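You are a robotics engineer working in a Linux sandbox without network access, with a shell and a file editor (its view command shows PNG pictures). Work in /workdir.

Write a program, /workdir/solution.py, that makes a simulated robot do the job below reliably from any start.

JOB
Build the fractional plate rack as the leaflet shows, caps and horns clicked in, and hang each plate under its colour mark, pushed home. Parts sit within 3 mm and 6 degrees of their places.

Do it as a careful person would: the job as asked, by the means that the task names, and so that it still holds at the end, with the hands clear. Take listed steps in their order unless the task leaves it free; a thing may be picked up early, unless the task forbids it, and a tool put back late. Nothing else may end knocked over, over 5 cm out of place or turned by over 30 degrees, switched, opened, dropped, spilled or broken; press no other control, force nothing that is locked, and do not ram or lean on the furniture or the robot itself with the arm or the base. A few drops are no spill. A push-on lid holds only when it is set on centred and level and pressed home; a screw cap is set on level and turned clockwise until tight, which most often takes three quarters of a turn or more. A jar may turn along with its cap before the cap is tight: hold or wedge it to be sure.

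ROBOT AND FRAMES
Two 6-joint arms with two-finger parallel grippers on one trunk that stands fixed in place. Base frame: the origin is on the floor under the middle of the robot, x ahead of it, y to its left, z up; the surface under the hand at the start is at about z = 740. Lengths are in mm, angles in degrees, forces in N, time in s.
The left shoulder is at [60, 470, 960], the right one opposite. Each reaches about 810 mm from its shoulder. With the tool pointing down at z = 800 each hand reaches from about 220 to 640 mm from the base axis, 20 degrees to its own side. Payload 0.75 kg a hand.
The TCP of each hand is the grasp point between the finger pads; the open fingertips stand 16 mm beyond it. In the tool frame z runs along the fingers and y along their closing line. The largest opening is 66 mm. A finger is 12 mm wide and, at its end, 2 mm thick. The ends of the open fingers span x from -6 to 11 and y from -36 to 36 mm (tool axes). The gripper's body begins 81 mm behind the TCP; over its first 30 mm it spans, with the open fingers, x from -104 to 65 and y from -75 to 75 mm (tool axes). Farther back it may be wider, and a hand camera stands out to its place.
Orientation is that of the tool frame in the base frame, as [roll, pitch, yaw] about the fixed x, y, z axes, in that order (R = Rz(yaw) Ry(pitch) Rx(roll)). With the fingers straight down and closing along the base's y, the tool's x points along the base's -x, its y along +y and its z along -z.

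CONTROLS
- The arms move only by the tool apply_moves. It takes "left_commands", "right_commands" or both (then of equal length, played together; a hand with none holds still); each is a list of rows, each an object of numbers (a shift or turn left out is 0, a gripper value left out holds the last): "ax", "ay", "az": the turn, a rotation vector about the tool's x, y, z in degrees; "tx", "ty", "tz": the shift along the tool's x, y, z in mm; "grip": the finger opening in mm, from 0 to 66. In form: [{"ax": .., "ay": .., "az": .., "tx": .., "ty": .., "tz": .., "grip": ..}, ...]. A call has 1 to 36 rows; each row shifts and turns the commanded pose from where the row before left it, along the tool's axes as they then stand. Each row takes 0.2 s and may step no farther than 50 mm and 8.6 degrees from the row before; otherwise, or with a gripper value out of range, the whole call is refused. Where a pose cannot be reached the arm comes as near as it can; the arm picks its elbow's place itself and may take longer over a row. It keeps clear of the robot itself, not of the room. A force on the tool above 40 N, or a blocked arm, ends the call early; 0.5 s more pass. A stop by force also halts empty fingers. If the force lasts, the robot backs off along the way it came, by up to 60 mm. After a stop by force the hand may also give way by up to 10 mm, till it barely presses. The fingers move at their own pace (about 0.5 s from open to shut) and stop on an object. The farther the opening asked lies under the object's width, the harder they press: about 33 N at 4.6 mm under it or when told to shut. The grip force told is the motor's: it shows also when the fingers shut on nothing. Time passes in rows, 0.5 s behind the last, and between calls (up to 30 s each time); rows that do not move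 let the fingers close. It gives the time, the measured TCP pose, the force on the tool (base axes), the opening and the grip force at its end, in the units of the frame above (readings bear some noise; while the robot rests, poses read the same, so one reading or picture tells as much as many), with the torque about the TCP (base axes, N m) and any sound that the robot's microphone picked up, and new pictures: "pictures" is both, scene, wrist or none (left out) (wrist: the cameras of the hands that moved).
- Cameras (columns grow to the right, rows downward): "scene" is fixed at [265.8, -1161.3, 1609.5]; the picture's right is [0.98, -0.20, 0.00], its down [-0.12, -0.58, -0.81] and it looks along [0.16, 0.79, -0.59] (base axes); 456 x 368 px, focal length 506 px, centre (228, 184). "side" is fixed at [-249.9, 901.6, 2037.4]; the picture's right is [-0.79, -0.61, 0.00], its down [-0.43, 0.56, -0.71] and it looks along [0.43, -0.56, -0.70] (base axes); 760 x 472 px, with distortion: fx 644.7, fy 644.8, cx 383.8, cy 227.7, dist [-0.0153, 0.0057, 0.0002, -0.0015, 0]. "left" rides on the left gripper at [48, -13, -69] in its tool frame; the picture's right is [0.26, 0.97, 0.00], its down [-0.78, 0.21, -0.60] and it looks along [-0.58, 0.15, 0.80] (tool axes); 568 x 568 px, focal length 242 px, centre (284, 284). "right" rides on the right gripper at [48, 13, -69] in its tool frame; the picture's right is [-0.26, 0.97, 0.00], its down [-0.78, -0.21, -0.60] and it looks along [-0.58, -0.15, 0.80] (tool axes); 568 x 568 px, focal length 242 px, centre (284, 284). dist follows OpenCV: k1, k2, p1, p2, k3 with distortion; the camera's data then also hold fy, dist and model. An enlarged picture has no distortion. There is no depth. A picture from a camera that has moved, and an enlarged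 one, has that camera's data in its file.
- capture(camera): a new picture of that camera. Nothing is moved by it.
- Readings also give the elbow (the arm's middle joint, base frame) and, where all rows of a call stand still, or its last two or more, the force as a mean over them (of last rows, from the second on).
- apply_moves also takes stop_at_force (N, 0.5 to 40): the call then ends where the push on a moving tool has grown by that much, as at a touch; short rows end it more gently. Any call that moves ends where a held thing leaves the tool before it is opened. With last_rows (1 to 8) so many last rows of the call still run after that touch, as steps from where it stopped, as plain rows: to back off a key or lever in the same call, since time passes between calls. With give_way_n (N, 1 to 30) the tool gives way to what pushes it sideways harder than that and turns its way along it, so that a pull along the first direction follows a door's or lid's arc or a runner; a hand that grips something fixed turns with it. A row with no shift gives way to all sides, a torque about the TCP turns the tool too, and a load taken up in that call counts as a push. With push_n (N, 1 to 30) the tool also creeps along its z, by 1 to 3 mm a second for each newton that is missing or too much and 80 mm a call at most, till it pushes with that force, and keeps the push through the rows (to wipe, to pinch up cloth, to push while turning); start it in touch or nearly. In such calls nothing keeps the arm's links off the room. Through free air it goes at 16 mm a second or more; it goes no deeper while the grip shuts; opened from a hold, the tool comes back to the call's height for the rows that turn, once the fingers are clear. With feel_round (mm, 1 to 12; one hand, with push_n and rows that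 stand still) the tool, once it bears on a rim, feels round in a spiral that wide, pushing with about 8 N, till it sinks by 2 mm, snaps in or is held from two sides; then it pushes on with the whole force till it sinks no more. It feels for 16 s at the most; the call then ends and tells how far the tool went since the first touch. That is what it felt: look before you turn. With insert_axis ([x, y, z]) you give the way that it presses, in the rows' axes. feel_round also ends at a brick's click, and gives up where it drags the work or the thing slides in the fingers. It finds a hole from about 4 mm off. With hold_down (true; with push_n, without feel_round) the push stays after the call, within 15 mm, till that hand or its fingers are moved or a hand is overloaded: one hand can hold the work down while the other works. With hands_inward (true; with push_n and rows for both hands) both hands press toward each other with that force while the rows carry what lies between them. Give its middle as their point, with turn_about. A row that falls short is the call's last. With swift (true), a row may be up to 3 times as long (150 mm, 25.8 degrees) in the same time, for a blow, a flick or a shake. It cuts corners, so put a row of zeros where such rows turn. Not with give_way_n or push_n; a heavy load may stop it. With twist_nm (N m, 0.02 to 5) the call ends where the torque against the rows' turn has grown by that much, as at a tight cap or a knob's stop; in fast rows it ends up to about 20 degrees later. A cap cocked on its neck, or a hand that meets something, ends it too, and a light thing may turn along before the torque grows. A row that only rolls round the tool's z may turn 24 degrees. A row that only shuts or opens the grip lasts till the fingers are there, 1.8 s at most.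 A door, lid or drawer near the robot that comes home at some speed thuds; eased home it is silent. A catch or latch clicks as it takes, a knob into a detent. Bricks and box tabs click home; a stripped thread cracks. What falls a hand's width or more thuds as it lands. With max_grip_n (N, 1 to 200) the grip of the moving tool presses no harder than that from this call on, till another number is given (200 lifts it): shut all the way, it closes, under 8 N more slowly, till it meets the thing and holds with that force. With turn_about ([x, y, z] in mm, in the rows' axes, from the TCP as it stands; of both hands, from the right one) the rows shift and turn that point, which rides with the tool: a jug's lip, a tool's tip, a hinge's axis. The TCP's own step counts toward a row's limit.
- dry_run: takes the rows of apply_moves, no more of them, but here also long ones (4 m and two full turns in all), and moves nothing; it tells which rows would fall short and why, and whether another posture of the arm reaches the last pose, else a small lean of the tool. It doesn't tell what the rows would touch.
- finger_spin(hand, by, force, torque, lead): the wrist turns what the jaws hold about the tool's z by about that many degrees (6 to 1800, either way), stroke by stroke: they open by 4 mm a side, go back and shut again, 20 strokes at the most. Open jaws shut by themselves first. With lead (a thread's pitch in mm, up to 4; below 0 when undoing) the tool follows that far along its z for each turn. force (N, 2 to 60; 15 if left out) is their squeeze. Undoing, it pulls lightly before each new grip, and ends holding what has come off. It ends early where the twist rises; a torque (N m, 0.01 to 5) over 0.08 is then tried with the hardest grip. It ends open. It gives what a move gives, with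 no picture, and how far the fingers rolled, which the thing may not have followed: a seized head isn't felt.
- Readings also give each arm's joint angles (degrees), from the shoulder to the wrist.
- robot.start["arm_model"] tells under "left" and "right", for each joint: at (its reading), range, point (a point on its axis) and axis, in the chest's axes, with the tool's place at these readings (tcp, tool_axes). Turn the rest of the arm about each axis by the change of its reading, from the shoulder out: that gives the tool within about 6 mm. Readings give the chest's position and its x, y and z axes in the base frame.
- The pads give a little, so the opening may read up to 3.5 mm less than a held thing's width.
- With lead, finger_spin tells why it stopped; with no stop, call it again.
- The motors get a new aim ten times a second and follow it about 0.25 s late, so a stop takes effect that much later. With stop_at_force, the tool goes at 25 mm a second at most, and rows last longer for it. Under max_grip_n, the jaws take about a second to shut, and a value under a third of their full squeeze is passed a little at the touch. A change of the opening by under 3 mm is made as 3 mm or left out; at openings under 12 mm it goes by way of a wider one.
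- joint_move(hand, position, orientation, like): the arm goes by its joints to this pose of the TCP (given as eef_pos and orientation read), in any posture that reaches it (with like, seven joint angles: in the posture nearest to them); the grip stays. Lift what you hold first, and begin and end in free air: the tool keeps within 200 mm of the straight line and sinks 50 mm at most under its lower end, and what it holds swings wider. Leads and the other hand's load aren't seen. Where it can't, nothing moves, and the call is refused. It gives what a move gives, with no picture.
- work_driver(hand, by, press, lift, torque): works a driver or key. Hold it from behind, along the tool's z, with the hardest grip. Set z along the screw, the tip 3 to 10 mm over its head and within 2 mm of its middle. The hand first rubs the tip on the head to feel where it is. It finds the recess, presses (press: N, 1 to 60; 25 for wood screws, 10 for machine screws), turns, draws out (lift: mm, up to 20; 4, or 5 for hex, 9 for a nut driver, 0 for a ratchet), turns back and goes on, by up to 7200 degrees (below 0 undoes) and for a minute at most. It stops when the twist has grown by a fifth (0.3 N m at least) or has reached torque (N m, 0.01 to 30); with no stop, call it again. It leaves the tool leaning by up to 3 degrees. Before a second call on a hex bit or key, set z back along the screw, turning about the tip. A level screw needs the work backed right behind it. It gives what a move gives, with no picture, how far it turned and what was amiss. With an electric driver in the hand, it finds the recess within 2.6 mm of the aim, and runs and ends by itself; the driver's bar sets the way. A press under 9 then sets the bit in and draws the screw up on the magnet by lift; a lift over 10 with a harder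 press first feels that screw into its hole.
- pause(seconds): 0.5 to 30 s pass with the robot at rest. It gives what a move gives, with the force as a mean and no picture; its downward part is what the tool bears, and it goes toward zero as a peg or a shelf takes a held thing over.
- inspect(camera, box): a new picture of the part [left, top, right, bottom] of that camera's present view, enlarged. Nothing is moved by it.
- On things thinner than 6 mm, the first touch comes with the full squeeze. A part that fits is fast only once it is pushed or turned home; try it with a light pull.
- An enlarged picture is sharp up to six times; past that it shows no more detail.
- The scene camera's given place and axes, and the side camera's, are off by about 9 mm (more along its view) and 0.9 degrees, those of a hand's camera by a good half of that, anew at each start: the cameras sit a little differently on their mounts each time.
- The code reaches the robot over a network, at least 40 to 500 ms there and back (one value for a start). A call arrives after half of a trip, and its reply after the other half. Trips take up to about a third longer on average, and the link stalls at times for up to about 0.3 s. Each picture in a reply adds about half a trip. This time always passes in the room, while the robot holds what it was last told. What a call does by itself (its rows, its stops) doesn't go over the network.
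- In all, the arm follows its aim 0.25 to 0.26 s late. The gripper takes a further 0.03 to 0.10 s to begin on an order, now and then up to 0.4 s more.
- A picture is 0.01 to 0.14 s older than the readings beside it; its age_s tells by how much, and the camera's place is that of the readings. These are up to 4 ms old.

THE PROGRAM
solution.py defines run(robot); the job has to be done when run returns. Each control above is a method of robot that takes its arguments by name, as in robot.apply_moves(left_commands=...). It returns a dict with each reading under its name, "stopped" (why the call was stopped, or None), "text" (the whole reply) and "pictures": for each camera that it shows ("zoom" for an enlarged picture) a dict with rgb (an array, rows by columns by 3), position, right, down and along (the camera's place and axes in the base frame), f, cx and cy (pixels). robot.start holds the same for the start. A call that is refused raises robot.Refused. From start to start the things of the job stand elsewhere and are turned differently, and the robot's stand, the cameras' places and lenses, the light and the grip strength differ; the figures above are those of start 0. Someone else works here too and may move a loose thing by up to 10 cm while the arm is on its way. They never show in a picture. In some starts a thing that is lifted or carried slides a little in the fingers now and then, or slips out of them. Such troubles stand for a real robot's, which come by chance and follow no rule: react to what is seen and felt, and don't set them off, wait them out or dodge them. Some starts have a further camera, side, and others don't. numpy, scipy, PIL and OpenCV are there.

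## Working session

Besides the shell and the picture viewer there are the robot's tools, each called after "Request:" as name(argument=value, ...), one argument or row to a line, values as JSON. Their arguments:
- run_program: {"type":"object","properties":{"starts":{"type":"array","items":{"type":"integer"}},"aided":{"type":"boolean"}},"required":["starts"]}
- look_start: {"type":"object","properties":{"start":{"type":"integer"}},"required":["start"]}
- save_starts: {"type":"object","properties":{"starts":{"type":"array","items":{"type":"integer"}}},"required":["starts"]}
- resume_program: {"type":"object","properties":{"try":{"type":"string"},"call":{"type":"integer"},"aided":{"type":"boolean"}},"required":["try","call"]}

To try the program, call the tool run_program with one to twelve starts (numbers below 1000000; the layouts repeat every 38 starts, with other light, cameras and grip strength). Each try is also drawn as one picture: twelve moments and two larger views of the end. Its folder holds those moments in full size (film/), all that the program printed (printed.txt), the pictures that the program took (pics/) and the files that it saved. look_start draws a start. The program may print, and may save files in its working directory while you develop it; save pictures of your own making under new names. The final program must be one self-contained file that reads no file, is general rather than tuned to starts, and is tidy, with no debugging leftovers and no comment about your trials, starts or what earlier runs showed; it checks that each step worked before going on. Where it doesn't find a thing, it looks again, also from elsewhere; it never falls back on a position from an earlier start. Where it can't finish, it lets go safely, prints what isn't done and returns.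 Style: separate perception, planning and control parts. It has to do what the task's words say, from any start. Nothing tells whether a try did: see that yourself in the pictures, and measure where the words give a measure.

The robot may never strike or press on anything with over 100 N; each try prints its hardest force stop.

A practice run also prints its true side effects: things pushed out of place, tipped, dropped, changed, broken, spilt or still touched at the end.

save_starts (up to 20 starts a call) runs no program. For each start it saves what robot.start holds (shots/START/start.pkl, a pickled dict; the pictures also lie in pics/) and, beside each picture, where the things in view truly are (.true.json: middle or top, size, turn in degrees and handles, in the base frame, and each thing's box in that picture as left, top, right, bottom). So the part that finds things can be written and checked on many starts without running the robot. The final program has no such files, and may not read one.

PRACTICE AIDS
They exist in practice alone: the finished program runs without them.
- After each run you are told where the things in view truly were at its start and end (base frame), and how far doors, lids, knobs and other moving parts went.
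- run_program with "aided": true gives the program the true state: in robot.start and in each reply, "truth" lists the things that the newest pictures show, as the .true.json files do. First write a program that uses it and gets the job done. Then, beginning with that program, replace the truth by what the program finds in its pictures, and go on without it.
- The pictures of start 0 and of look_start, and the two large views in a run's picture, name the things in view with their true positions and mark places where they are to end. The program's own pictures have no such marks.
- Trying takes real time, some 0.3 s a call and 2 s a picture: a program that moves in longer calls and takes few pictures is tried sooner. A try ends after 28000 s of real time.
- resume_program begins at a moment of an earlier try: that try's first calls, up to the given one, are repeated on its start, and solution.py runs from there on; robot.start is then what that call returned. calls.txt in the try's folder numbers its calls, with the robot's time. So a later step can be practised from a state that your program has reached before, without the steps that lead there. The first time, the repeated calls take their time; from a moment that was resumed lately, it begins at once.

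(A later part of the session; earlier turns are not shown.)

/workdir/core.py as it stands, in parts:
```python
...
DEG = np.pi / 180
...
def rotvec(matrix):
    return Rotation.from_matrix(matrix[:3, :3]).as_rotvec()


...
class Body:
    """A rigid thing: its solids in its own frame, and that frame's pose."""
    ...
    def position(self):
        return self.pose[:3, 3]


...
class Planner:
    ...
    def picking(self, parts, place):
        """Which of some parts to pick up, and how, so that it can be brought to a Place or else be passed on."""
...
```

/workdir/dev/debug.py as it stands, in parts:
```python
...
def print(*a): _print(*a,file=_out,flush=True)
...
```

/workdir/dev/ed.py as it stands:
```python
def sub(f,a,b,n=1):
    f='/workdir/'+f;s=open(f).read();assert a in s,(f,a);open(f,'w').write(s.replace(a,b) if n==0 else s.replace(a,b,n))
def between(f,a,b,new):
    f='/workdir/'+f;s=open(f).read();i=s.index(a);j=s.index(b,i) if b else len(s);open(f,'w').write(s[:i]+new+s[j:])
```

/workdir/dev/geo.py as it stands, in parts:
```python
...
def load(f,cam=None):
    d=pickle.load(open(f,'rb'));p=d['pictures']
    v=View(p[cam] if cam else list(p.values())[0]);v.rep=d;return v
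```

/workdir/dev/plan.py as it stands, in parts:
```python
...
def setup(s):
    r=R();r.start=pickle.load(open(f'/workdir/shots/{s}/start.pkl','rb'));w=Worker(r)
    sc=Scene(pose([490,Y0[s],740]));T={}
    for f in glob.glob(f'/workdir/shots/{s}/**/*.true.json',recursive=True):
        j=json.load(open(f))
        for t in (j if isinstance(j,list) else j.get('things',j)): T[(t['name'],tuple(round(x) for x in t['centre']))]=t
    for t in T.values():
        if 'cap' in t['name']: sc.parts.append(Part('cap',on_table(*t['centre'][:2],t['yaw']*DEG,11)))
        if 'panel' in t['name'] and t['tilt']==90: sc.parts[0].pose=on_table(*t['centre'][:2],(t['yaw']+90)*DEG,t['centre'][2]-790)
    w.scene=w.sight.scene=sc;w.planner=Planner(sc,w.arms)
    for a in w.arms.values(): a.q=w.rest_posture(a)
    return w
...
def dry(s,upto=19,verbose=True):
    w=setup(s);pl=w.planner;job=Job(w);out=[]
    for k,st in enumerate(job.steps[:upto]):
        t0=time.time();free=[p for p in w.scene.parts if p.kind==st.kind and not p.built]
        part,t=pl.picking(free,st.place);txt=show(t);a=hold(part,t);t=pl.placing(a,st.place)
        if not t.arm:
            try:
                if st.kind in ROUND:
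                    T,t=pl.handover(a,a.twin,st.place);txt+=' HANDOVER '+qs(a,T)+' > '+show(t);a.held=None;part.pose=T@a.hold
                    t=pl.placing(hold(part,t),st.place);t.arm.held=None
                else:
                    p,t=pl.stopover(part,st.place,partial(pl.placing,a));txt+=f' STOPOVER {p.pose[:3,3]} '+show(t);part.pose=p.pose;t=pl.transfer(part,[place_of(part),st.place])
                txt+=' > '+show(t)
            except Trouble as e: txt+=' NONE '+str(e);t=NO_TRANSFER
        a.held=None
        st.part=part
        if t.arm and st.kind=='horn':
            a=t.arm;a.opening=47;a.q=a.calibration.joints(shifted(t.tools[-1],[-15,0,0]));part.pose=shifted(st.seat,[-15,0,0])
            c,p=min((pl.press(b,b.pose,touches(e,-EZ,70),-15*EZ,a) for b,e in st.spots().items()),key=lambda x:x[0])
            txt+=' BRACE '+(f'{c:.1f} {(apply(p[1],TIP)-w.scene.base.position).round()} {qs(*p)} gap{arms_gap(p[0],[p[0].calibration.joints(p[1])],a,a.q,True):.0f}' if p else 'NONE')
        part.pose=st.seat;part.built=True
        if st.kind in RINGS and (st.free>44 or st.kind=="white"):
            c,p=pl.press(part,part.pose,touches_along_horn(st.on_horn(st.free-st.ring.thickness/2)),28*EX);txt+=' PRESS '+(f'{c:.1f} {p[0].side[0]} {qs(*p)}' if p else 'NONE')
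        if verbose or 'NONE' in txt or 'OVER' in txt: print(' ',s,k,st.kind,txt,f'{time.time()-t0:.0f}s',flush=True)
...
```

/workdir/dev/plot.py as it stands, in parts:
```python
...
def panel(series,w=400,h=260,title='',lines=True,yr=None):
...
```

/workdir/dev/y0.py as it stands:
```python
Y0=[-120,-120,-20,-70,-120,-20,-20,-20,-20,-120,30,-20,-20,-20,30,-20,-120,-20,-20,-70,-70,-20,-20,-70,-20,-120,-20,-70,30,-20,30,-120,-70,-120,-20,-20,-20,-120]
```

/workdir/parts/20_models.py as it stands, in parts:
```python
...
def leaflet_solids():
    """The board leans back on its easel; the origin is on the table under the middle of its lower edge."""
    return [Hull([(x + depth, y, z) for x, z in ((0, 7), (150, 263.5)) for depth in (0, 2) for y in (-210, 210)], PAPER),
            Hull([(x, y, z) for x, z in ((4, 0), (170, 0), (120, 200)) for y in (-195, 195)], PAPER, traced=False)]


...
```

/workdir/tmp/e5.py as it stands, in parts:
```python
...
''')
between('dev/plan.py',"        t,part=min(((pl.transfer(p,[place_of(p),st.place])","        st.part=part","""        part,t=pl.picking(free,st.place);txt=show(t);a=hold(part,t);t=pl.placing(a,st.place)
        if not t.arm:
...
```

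```bash
cd /workdir && cat > tmp/e2.py <<'E'
from ed import *
sub('dev/plan.py',"    w.scene=w.sight.scene=sc;","    LF=pickle.load(open('/workdir/dev/leaflets.pkl','rb'))[s];sc.bystanders.append(Body('leaflet',leaflet_solids(),LF[0]));sc.panel.pose=LF[1]\n    w.scene=w.sight.scene=sc;")
sub('dev/plan.py',"        part,t=pl.picking(free,st.place);","        try: part,t=pl.picking(free,st.place)\n        except Trouble as e: print(' ',s,k,'NONE',e,[(p.position.round(),(rotvec(p.pose)/DEG).round()) for p in free],flush=True);st.part=free[0];free[0].pose=st.seat;free[0].built=True;continue\n        ")
E
./py tmp/e2.py; (UPTO=3 timeout 560 ./py dev/plan.py 6 34 9 1 33 37 4 8 14 15 18 23 26 > tmp/p1.txt 2>&1 &) ; timeout 560 ./py dev/plan.py 2 10 0 > tmp/p2.txt 2>&1; sleep 5; cat tmp/p1.txt tmp/p2.txt | cut -c1-230
```

```text
start 6 -20
  6 0 panel 9.9 r w12 33,35,59,-70z0.1,0.6,-0.8 77,46,41,-82z0.1,0.6,-0.8 0s
  6 1 cap 0.1 r w30 87,0,52,68z0.0,0.0,-1.0 69,0,61,-27z0.0,0.0,-1.0 STOPOVER [300.   0. 751.] 0.0 r w30 69,0,61,-27z-0.0,-0.0,-1.0 > 0.1 l w30 81,-7,46,33z0.0,-0.2,-1.0 70,-9,66,59z0.0,-0.2,-1.0 1s
  6 2 cap 7.0 r w21 40,18,47,-36z0.3,0.4,-0.9 83,-39,49,100z0.5,0.0,-0.9 STOPOVER [300.   0. 751.] 1.5 r w21 83,-39,49,100z0.5,-0.0,-0.9 > 0.0 r w30 69,0,61,-27z0.0,0.0,-1.0 70,0,72,-56z0.0,0.0,-1.0 1s
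start 34 -20
  34 0 panel 5.1 r w12 87,-85,18,29z0.7,0.3,-0.6 59,14,57,-53z0.1,0.3,-0.9 0s
  34 1 cap 0.3 r w30 65,-9,57,57z0.1,-0.1,-1.0 81,7,46,-33z0.0,0.2,-1.0 STOPOVER [300.   0. 751.] 0.0 r w30 81,7,46,-33z-0.0,0.2,-1.0 > 0.1 l w30 81,-7,46,33z0.0,-0.2,-1.0 70,-9,66,59z0.0,-0.2,-1.0 1s
  34 2 cap 2.1 r w30 44,22,47,-45z0.4,0.3,-0.9 89,35,53,-87z0.0,0.5,-0.9 0s
start 9 -120
  9 0 panel 11.8 r w12 34,27,65,-76z0.1,0.5,-0.9 95,36,36,-84z0.2,0.5,-0.9 0s
  9 1 cap 3.7 r w30 124,55,50,32z0.4,0.5,-0.8 49,37,54,115z0.0,0.6,-0.8 0s
  9 2 cap 0.2 r w30 124,0,34,-73z0.0,0.0,-1.0 86,0,65,-67z0.0,0.0,-1.0 0s
start 1 -120
  1 0 panel 9.7 r w12 36,27,64,-76z0.2,0.5,-0.9 93,35,36,-82z0.2,0.5,-0.9 0s
  1 1 cap 4.1 r w30 135,80,40,27z0.0,0.6,-0.8 49,37,54,115z0.0,0.6,-0.8 0s
  1 2 cap 0.5 r w30 136,0,27,-51z0.0,0.0,-1.0 86,0,65,-67z0.0,0.0,-1.0 0s
start 33 -120
  33 0 panel 6.2 r w12 37,26,63,-69z0.2,0.5,-0.9 90,35,44,-84z0.1,0.5,-0.9 0s
  33 1 cap 4.6 r w30 151,103,39,7z0.1,0.6,-0.8 49,37,54,115z0.0,0.6,-0.8 0s
  33 2 cap 0.4 r w30 120,17,33,-84z0.0,0.2,-1.0 91,11,60,-76z0.0,0.2,-1.0 0s
start 37 -120
  37 0 panel 0.8 r w12 56,31,62,-77z-0.0,0.5,-0.9 81,34,51,-79z0.0,0.5,-0.9 0s
  37 1 cap 0.8 l w30 61,12,47,-33z0.3,-0.2,-0.9 54,-17,66,56z0.0,-0.3,-0.9 0s
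  37 2 cap 0.1 r w30 123,0,34,55z0.0,0.0,-1.0 86,0,65,-67z0.0,0.0,-1.0 0s
start 4 -120
  4 0 NONE the panel is out of reach [(array([622., -86., 746.]), array([-2., 70.,  3.]))]
  4 1 cap 6.4 r w30 130,-72,42,-31z0.4,-0.5,-0.8 49,37,54,115z0.0,0.6,-0.8 0s
  4 2 cap 5.9 r w30 43,0,74,-106z0.0,0.0,-1.0 86,0,65,-67z0.0,0.0,-1.0 0s
start 8 -20
  8 0 panel 10.1 r w12 38,37,58,-73z0.1,0.6,-0.8 80,47,41,-85z0.1,0.6,-0.8 0s
  8 1 cap 1.3 r w21 140,1,34,3z-0.1,-0.1,-1.0 62,9,70,56z-0.2,0.0,-1.0 STOPOVER [300.   0. 751.] 1.2 r w21 62,9,70,56z-0.2,0.0,-1.0 > 0.1 l w30 81,-7,46,33z0.0,-0.2,-1.0 70,-9,66,59z0.0,-0.2,-1.0 1s
  8 2 cap 3.1 r w30 50,-31,55,71z0.4,-0.4,-0.9 89,35,53,-87z0.0,0.5,-0.9 0s
start 14 30
  14 0 panel 9.7 l w12 35,-22,59,62z0.2,-0.5,-0.8 76,-26,39,65z0.2,-0.5,-0.9 0s
  14 1 cap 2.0 r w30 50,27,48,-58z0.4,0.3,-0.9 99,45,23,-72z0.0,0.5,-0.9 STOPOVER [300.   0. 751.] 1.3 r w30 99,45,23,-72z0.0,0.5,-0.9 > 0.0 l w30 69,0,61,27z0.0,0.0,-1.0 72,0,71,57z0.0,0.0,-1.0 1s
  14 2 cap 5.9 r w21 38,6,54,9z0.3,0.2,-0.9 91,-26,34,87z0.3,0.2,-0.9 STOPOVER [300.   0. 751.] 2.9 r w21 91,-26,34,87z0.3,0.2,-0.9 > 0.1 r w30 81,7,46,-33z0.0,0.2,-1.0 68,9,67,-58z0.0,0.2,-1.0 1s
start 15 -20
  15 0 panel 10.8 r w12 35,37,61,-72z0.1,0.6,-0.8 80,47,41,-85z0.1,0.6,-0.8 0s
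  15 1 cap 0.0 r w30 118,0,36,-51z0.0,0.0,-1.0 69,0,61,-27z0.0,0.0,-1.0 STOPOVER [300.   0. 751.] 0.0 r w30 69,0,61,-27z0.0,0.0,-1.0 > 0.1 l w30 81,-7,46,33z0.0,-0.2,-1.0 70,-9,66,59z0.0,-0.2,-1.0 1s
  15 2 cap 2.7 r w21 44,6,42,-12z0.5,0.2,-0.9 83,-39,49,100z0.5,0.0,-0.9 STOPOVER [300.   0. 751.] 1.5 r w21 83,-39,49,100z0.5,-0.0,-0.9 > 0.0 r w30 69,0,61,-27z0.0,0.0,-1.0 70,0,72,-56z0.0,0.0,-1.0 1s
start 18 -20
  18 0 panel 4.6 r w12 36,26,65,-65z0.0,0.5,-0.9 69,27,47,-65z0.1,0.5,-0.9 0s
  18 1 cap 0.0 r w30 104,0,44,55z0.0,0.0,-1.0 69,0,61,-27z0.0,0.0,-1.0 STOPOVER [300.   0. 751.] 0.0 r w30 69,0,61,-27z0.0,-0.0,-1.0 > 0.1 l w30 81,-7,46,33z0.0,-0.2,-1.0 70,-9,66,59z0.0,-0.2,-1.0 1s
  18 2 cap 1.3 r w30 54,24,43,-47z0.4,0.3,-0.9 89,35,53,-87z0.0,0.5,-0.9 0s
start 23 -70
  23 0 panel 4.0 r w12 39,26,63,-68z0.1,0.5,-0.9 80,31,45,-73z0.1,0.5,-0.9 0s
  23 1 cap 0.9 l w30 59,3,33,-5z0.2,-0.4,-0.9 76,-32,54,74z0.0,-0.5,-0.9 0s
  23 2 cap 5.0 r w21 53,-5,24,7z0.6,0.3,-0.8 58,28,91,-139z-0.6,0.0,-0.8 STOPOVER [300. -60. 751.] 3.4 r w21 58,28,91,-139z-0.6,0.0,-0.8 > 0.1 r w30 87,0,52,-30z0.0,0.0,-1.0 79,0,68,-61z0.0,0.0,-1.0 1s
start 26 -20
  26 0 panel 11.3 r w12 35,22,59,-62z0.2,0.5,-0.9 77,26,39,-65z0.2,0.5,-0.9 0s
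  26 1 cap 0.0 r w30 92,0,50,19z0.0,0.0,-1.0 69,0,61,-27z0.0,0.0,-1.0 STOPOVER [300.   0. 751.] 0.0 r w30 69,0,61,-27z-0.0,-0.0,-1.0 > 0.1 l w30 81,-7,46,33z0.0,-0.2,-1.0 70,-9,66,59z0.0,-0.2,-1.0 1s
  26 2 cap 1.9 r w30 42,-9,55,25z0.3,-0.1,-0.9 84,21,57,-74z0.0,0.3,-0.9 0s
start 2 -20
  2 0 panel 10.1 r w12 38,37,59,-73z0.1,0.6,-0.8 80,47,41,-85z0.1,0.6,-0.8 0s
  2 1 cap 0.2 r w30 114,0,38,87z0.0,0.0,-1.0 69,0,61,-27z0.0,0.0,-1.0 STOPOVER [300.   0. 751.] 0.0 r w30 69,0,61,-27z0.0,-0.0,-1.0 > 0.1 l w30 81,-7,46,33z0.0,-0.2,-1.0 70,-9,66,59z0.0,-0.2,-1.0 1s
  2 2 cap 0.3 r w30 92,0,50,97z0.0,0.0,-1.0 70,0,72,-56z0.0,0.0,-1.0 0s
  2 3 horn 3.1 r w47 92,-11,31,25z0.3,0.0,-0.9 89,-21,44,59z0.3,0.0,-0.9 BRACE 7.4 [  4. -15. 114.] 67,-45,35,-15z0.2,-0.7,-0.7 gap51 4s
  2 4 horn 0.0 r w47 67,0,64,5z0.0,0.0,-1.0 HANDOVER 110,106,53,46z0.0,1.0,-0.3 > 2.8 l w47 89,-31,34,37z0.2,-0.7,-0.7 > 1.2 l w47 96,84,55,59z0.9,0.1,-0.5 BRACE 5.0 [  3.  77. 115.] 61,41,36,-23z0.2,0.7,-0.7 gap49 6s
  2 5 horn 3.1 r w47 81,-14,38,34z0.3,0.0,-0.9 68,-13,47,60z0.3,0.2,-0.9 BRACE 3.8 [  3.  75. 113.] 76,-53,49,0z0.0,-0.7,-0.7 gap55 4s
  2 6 bumper 0.6 r w8 117,0,46,-80z0.0,0.0,-1.0 56,37,47,-64z0.0,0.6,-0.8 PRESS 0.3 l 86,41,44,11z0.6,0.0,-0.8 1s
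  2 7 bumper 0.2 r w8 108,0,50,-81z0.0,0.0,-1.0 66,17,58,-53z0.0,0.3,-0.9 PRESS 0.3 r 68,-44,52,-7z0.6,0.0,-0.8 0s
  2 8 bumper 0.2 r w8 99,0,54,-82z0.0,0.0,-1.0 72,0,69,-48z0.0,0.0,-1.0 PRESS 0.4 r 95,-44,39,-9z0.6,0.0,-0.8 0s
  2 9 orange 0.1 l w4 101,0,55,57z0.0,0.0,-1.0 74,-8,62,52z0.0,-0.2,-1.0 PRESS 0.3 l 86,42,44,10z0.6,0.0,-0.8 1s
  2 10 orange 0.4 l w4 85,0,62,63z0.0,0.0,-1.0 76,-9,61,53z0.0,-0.2,-1.0 1s
  2 11 orange 0.5 l w4 105,0,53,74z0.0,0.0,-1.0 74,-8,62,52z0.0,-0.2,-1.0 0s
  2 12 orange 0.5 l w4 86,0,61,77z0.0,0.0,-1.0 74,-8,62,52z0.0,-0.2,-1.0 0s
  2 13 teal 0.4 l w6 97,-11,53,69z0.0,-0.2,-1.0 64,-27,52,58z0.0,-0.5,-0.9 PRESS 0.3 r 69,-45,52,-6z0.6,0.0,-0.8 1s
  2 14 teal 0.5 l w6 70,-21,63,82z0.0,-0.3,-0.9 64,-27,52,58z0.0,-0.5,-0.9 0s
  2 15 teal 0.5 l w6 113,0,51,71z0.0,-0.0,-1.0 64,-27,52,58z0.0,-0.5,-0.9 0s
  2 16 teal 4.7 l w6 73,0,68,76z0.0,-0.0,-1.0 64,-27,52,58z0.0,-0.5,-0.9 0s
  2 17 white 2.5 l w10 85,-35,57,94z0.0,-0.5,-0.9 45,-47,44,67z0.0,-0.8,-0.6 PRESS 0.4 r 97,-45,39,-7z0.6,0.0,-0.8 0s
  2 18 white 4.7 l w10 95,0,59,74z0.0,-0.0,-1.0 50,-50,43,71z0.0,-0.8,-0.6 PRESS 0.4 r 98,-46,39,-6z0.6,0.0,-0.8 0s
start 10 30
  10 0 panel 9.6 l w12 37,-38,60,74z0.1,-0.6,-0.8 81,-48,41,87z0.1,-0.6,-0.8 0s
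  10 1 cap 0.0 r w30 117,0,37,-9z0.0,0.0,-1.0 69,0,61,-27z0.0,0.0,-1.0 STOPOVER [300.   0. 751.] 0.0 r w30 69,0,61,-27z0.0,0.0,-1.0 > 0.0 l w30 69,0,61,27z0.0,0.0,-1.0 72,0,71,57z0.0,0.0,-1.0 1s
  10 2 cap 0.3 r w30 104,15,41,-85z-0.0,0.2,-1.0 68,9,67,-58z0.0,0.2,-1.0 0s
  10 3 horn 2.8 r w47 92,-44,32,60z0.5,-0.2,-0.9 85,-35,44,76z0.5,0.0,-0.9 BRACE 6.6 [  3. -45. 113.] 61,-47,50,-12z0.0,-0.7,-0.7 gap43 4s
  10 4 horn 0.0 r w47 66,11,63,2z0.0,0.2,-1.0 HANDOVER 110,106,53,46z0.0,1.0,-0.3 > 3.0 l w47 89,-31,34,37z0.2,-0.7,-0.7 > 1.4 l w47 108,92,52,51z0.9,0.1,-0.5 BRACE 6.0 [ -3.  78. 115.] 59,72,30,41z0.2,0.9,-0.5 gap48 6s
  10 5 horn 0.3 r w47 59,33,61,0z0.0,0.5,-0.9 HANDOVER 110,106,53,46z0.0,1.0,-0.3 > 2.7 l w47 89,-31,34,37z0.2,-0.7,-0.7 > 1.1 l w47 85,81,53,57z0.9,0.0,-0.5 BRACE 1.4 [  3. -13. 115.] 60,47,50,-32z0.0,0.7,-0.7 gap61 5s
  10 6 bumper 2.2 r w8 115,0,47,-74z-0.0,-0.0,-1.0 48,49,43,110z0.0,0.8,-0.6 PRESS 0.4 l 97,45,38,9z0.6,0.0,-0.8 1s
  10 7 bumper 0.2 r w8 106,0,51,-74z0.0,0.0,-1.0 64,27,51,-59z0.0,0.5,-0.9 PRESS 0.3 l 71,45,50,6z0.6,0.0,-0.8 0s
  10 8 bumper 0.1 r w8 97,0,55,-75z0.0,0.0,-1.0 71,8,63,-51z0.0,0.2,-1.0 PRESS 0.3 r 86,-50,43,-2z0.6,0.0,-0.8 0s
  10 9 orange 0.1 l w4 107,0,52,63z0.0,0.0,-1.0 75,0,68,49z0.0,0.0,-1.0 PRESS 0.4 l 98,45,38,8z0.6,0.0,-0.8 1s
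  10 10 orange 0.4 l w4 91,0,59,68z0.0,0.0,-1.0 78,0,67,50z0.0,0.0,-1.0 1s
  10 11 orange 0.5 l w4 108,0,52,81z0.0,0.0,-1.0 75,0,68,49z0.0,0.0,-1.0 0s
  10 12 orange 0.6 l w4 89,0,60,83z0.0,0.0,-1.0 75,0,68,49z0.0,0.0,-1.0 0s
  10 13 teal 0.3 l w6 99,0,56,65z0.0,0.0,-1.0 69,-17,57,55z0.0,-0.3,-0.9 PRESS 0.3 l 73,46,50,5z0.6,0.0,-0.8 1s
  10 14 teal 0.4 l w6 116,0,49,80z0.0,0.0,-1.0 69,-17,57,55z0.0,-0.3,-0.9 0s
  10 15 teal 0.4 l w6 77,0,66,83z0.0,0.0,-1.0 69,-17,57,55z0.0,-0.3,-0.9 0s
  10 16 teal 4.5 l w6 71,-10,66,77z0.0,-0.2,-1.0 66,-17,59,53z0.0,-0.3,-0.9 1s
  10 17 white 1.5 l w10 86,-23,59,89z0.0,-0.3,-0.9 56,-37,47,63z0.0,-0.6,-0.8 PRESS 0.3 r 88,-51,43,0z0.6,0.0,-0.8 0s
  10 18 white 2.7 l w10 97,11,60,72z0.0,0.2,-1.0 58,-38,46,-115z-0.0,-0.6,-0.8 PRESS 0.3 r 90,-51,44,2z0.6,0.0,-0.8 0s
start 0 -120
  0 0 panel 2.0 r w12 49,28,60,-74z0.1,0.5,-0.9 86,34,44,-79z0.1,0.5,-0.9 0s
  0 1 cap 5.0 r w30 131,110,29,29z0.4,0.5,-0.8 49,37,54,115z0.0,0.6,-0.8 0s
  0 2 cap 0.7 r w30 59,8,46,-22z0.3,0.2,-0.9 94,23,57,-88z0.0,0.3,-0.9 0s
  0 3 horn 3.2 r w47 93,24,33,-27z0.3,0.2,-0.9 106,-21,34,51z0.3,0.0,-0.9 BRACE 9.0 [  0. -17. 116.] 46,-61,31,79z0.2,-0.9,-0.5 gap53 3s
  0 4 horn 3.2 r w47 97,40,33,-33z0.3,0.3,-0.9 66,-13,48,62z0.3,0.2,-0.9 BRACE 9.1 [ -0. 133. 116.] 77,-77,49,109z0.0,-0.9,-0.5 gap24 4s
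  0 5 horn 3.2 r w47 91,-9,31,20z0.3,0.0,-0.9 85,-20,46,59z0.3,0.0,-0.9 BRACE 4.9 [  3.  75. 113.] 51,-44,51,-18z0.0,-0.7,-0.7 gap38 2s
  0 6 bumper 0.2 r w8 113,23,55,55z0.0,0.3,-0.9 62,16,59,-52z0.0,0.3,-0.9 PRESS 0.2 r 64,-43,54,-9z0.6,0.0,-0.8 1s
  0 7 bumper 0.1 r w8 105,23,58,58z0.0,0.3,-0.9 69,0,71,-47z0.0,0.0,-1.0 PRESS 0.4 r 92,-43,40,-10z0.6,0.0,-0.8 0s
  0 8 bumper 0.2 r w8 96,22,61,61z0.0,0.3,-0.9 92,0,61,-58z0.0,0.0,-1.0 PRESS 0.8 r 113,-52,28,-8z0.6,0.0,-0.8 0s
  0 9 orange 0.2 l w4 83,0,63,47z0.0,0.0,-1.0 58,-16,61,50z0.0,-0.3,-0.9 PRESS 0.3 r 65,-44,54,-8z0.6,0.0,-0.8 1s
  0 10 orange 0.5 l w4 75,-10,60,61z0.0,-0.2,-1.0 62,-16,59,51z0.0,-0.3,-0.9 1s
  0 11 orange 0.6 l w4 95,0,57,62z0.0,0.0,-1.0 58,-16,61,50z0.0,-0.3,-0.9 0s
  0 12 orange 0.7 l w4 75,0,66,66z0.0,0.0,-1.0 58,-16,61,50z0.0,-0.3,-0.9 0s
  0 13 teal 1.2 l w6 81,-9,58,57z0.0,-0.2,-1.0 56,-52,41,75z0.0,-0.8,-0.6 PRESS 0.4 r 93,-44,40,-8z0.6,0.0,-0.8 1s
  0 14 teal 1.3 l w6 102,0,55,58z0.0,-0.0,-1.0 56,-52,41,75z0.0,-0.8,-0.6 1s
  0 15 teal 1.8 l w6 62,-32,61,80z0.0,-0.5,-0.9 56,-52,41,75z0.0,-0.8,-0.6 0s
  0 16 teal 6.4 l w6 65,0,71,-111z-0.0,0.0,-1.0 56,-52,41,75z0.0,-0.8,-0.6 0s
  0 17 white 0.1 l w10 85,0,63,64z0.0,0.0,-1.0 HANDOVER 109,-106,53,13z0.0,-1.0,-0.3 > 3.8 r w10 95,-72,59,36z0.9,0.1,-0.5 > 0.0 r w10 91,0,62,-58z0.0,0.0,-1.0 PRESS 0.8 r 115,-53,28,-5z0.6,0.0,-0.8 1s
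  0 18 white 0.4 l w10 67,-20,61,69z0.0,-0.3,-0.9 HANDOVER 97,-58,41,56z0.0,-0.8,-0.6 > 4.0 r w10 64,58,81,105z-0.5,0.7,-0.5 > 1.2 r w10 109,54,51,67z-0.0,0.6,-0.8 PRESS 0.8 r 117,-54,28,-3z0.6,0.0,-0.8 1s
```

```bash
cd /workdir && ls && wc -l parts/*.py && ls dev && cat dev/build.py
```

```text
core.py
dev
parts
parts_v1
parts_v2
parts_v3
pics
py
runs
shots
solution.py
start0
tmp
   267 parts/10_geometry.py
   161 parts/20_models.py
   358 parts/30_perception.py
   155 parts/35_sight.py
   176 parts/40_arm.py
   194 parts/50_control.py
   452 parts/60_planning.py
   221 parts/70_handling.py
   471 parts/80_job.py
  2455 total
ba.py
ba2.py
build.py
cal.py
debug.py
dims.py
ed.py
err.py
err2.py
exp1.py
fing.py
fing2.py
g.py
geo.py
hornfit.py
hornfit2.py
kin.py
leaflets.pkl
lg
lib0.py
mk.sh
model0.py
mont.py
plan.py
plot.py
pm.py
stats.py
world2.py
y0.py
"""build.py final | dev [stop_step] [run:start:step:stop ...]"""
import sys,glob,base64,zlib,pickle
src=''.join(open(f).read() for f in sorted(glob.glob('/workdir/parts/[0-9]*.py')))
open('/workdir/core.py','w').write(src)
if sys.argv[1]!='final':
    src+=open('/workdir/dev/debug.py').read()
    if len(sys.argv)>2: src+=f'D.stop={sys.argv[2]}\n'
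    states=[]
    for spec in sys.argv[3:]:
        run,start,step,stop=map(int,spec.split(':'));d=f'/workdir/runs/{run:03d}_start{start}'
        raw=open(f'{d}/state{step:02d}.pkl','rb').read()
        sys.path.insert(0,'/workdir');import core;core.Spy=type('Spy',(),{})
        call=pickle.loads(raw)[0];t=[float(l.split()[1]) for l in open(d+'/calls.txt') if l.split()[0]==str(call)][0]
        print(d[9:],'resume at call',call,t);states.append((t,base64.b64encode(zlib.compress(raw)),stop))
    src+=f'D.states={states!r}\n'
open('/workdir/solution.py','w').write(src)
```

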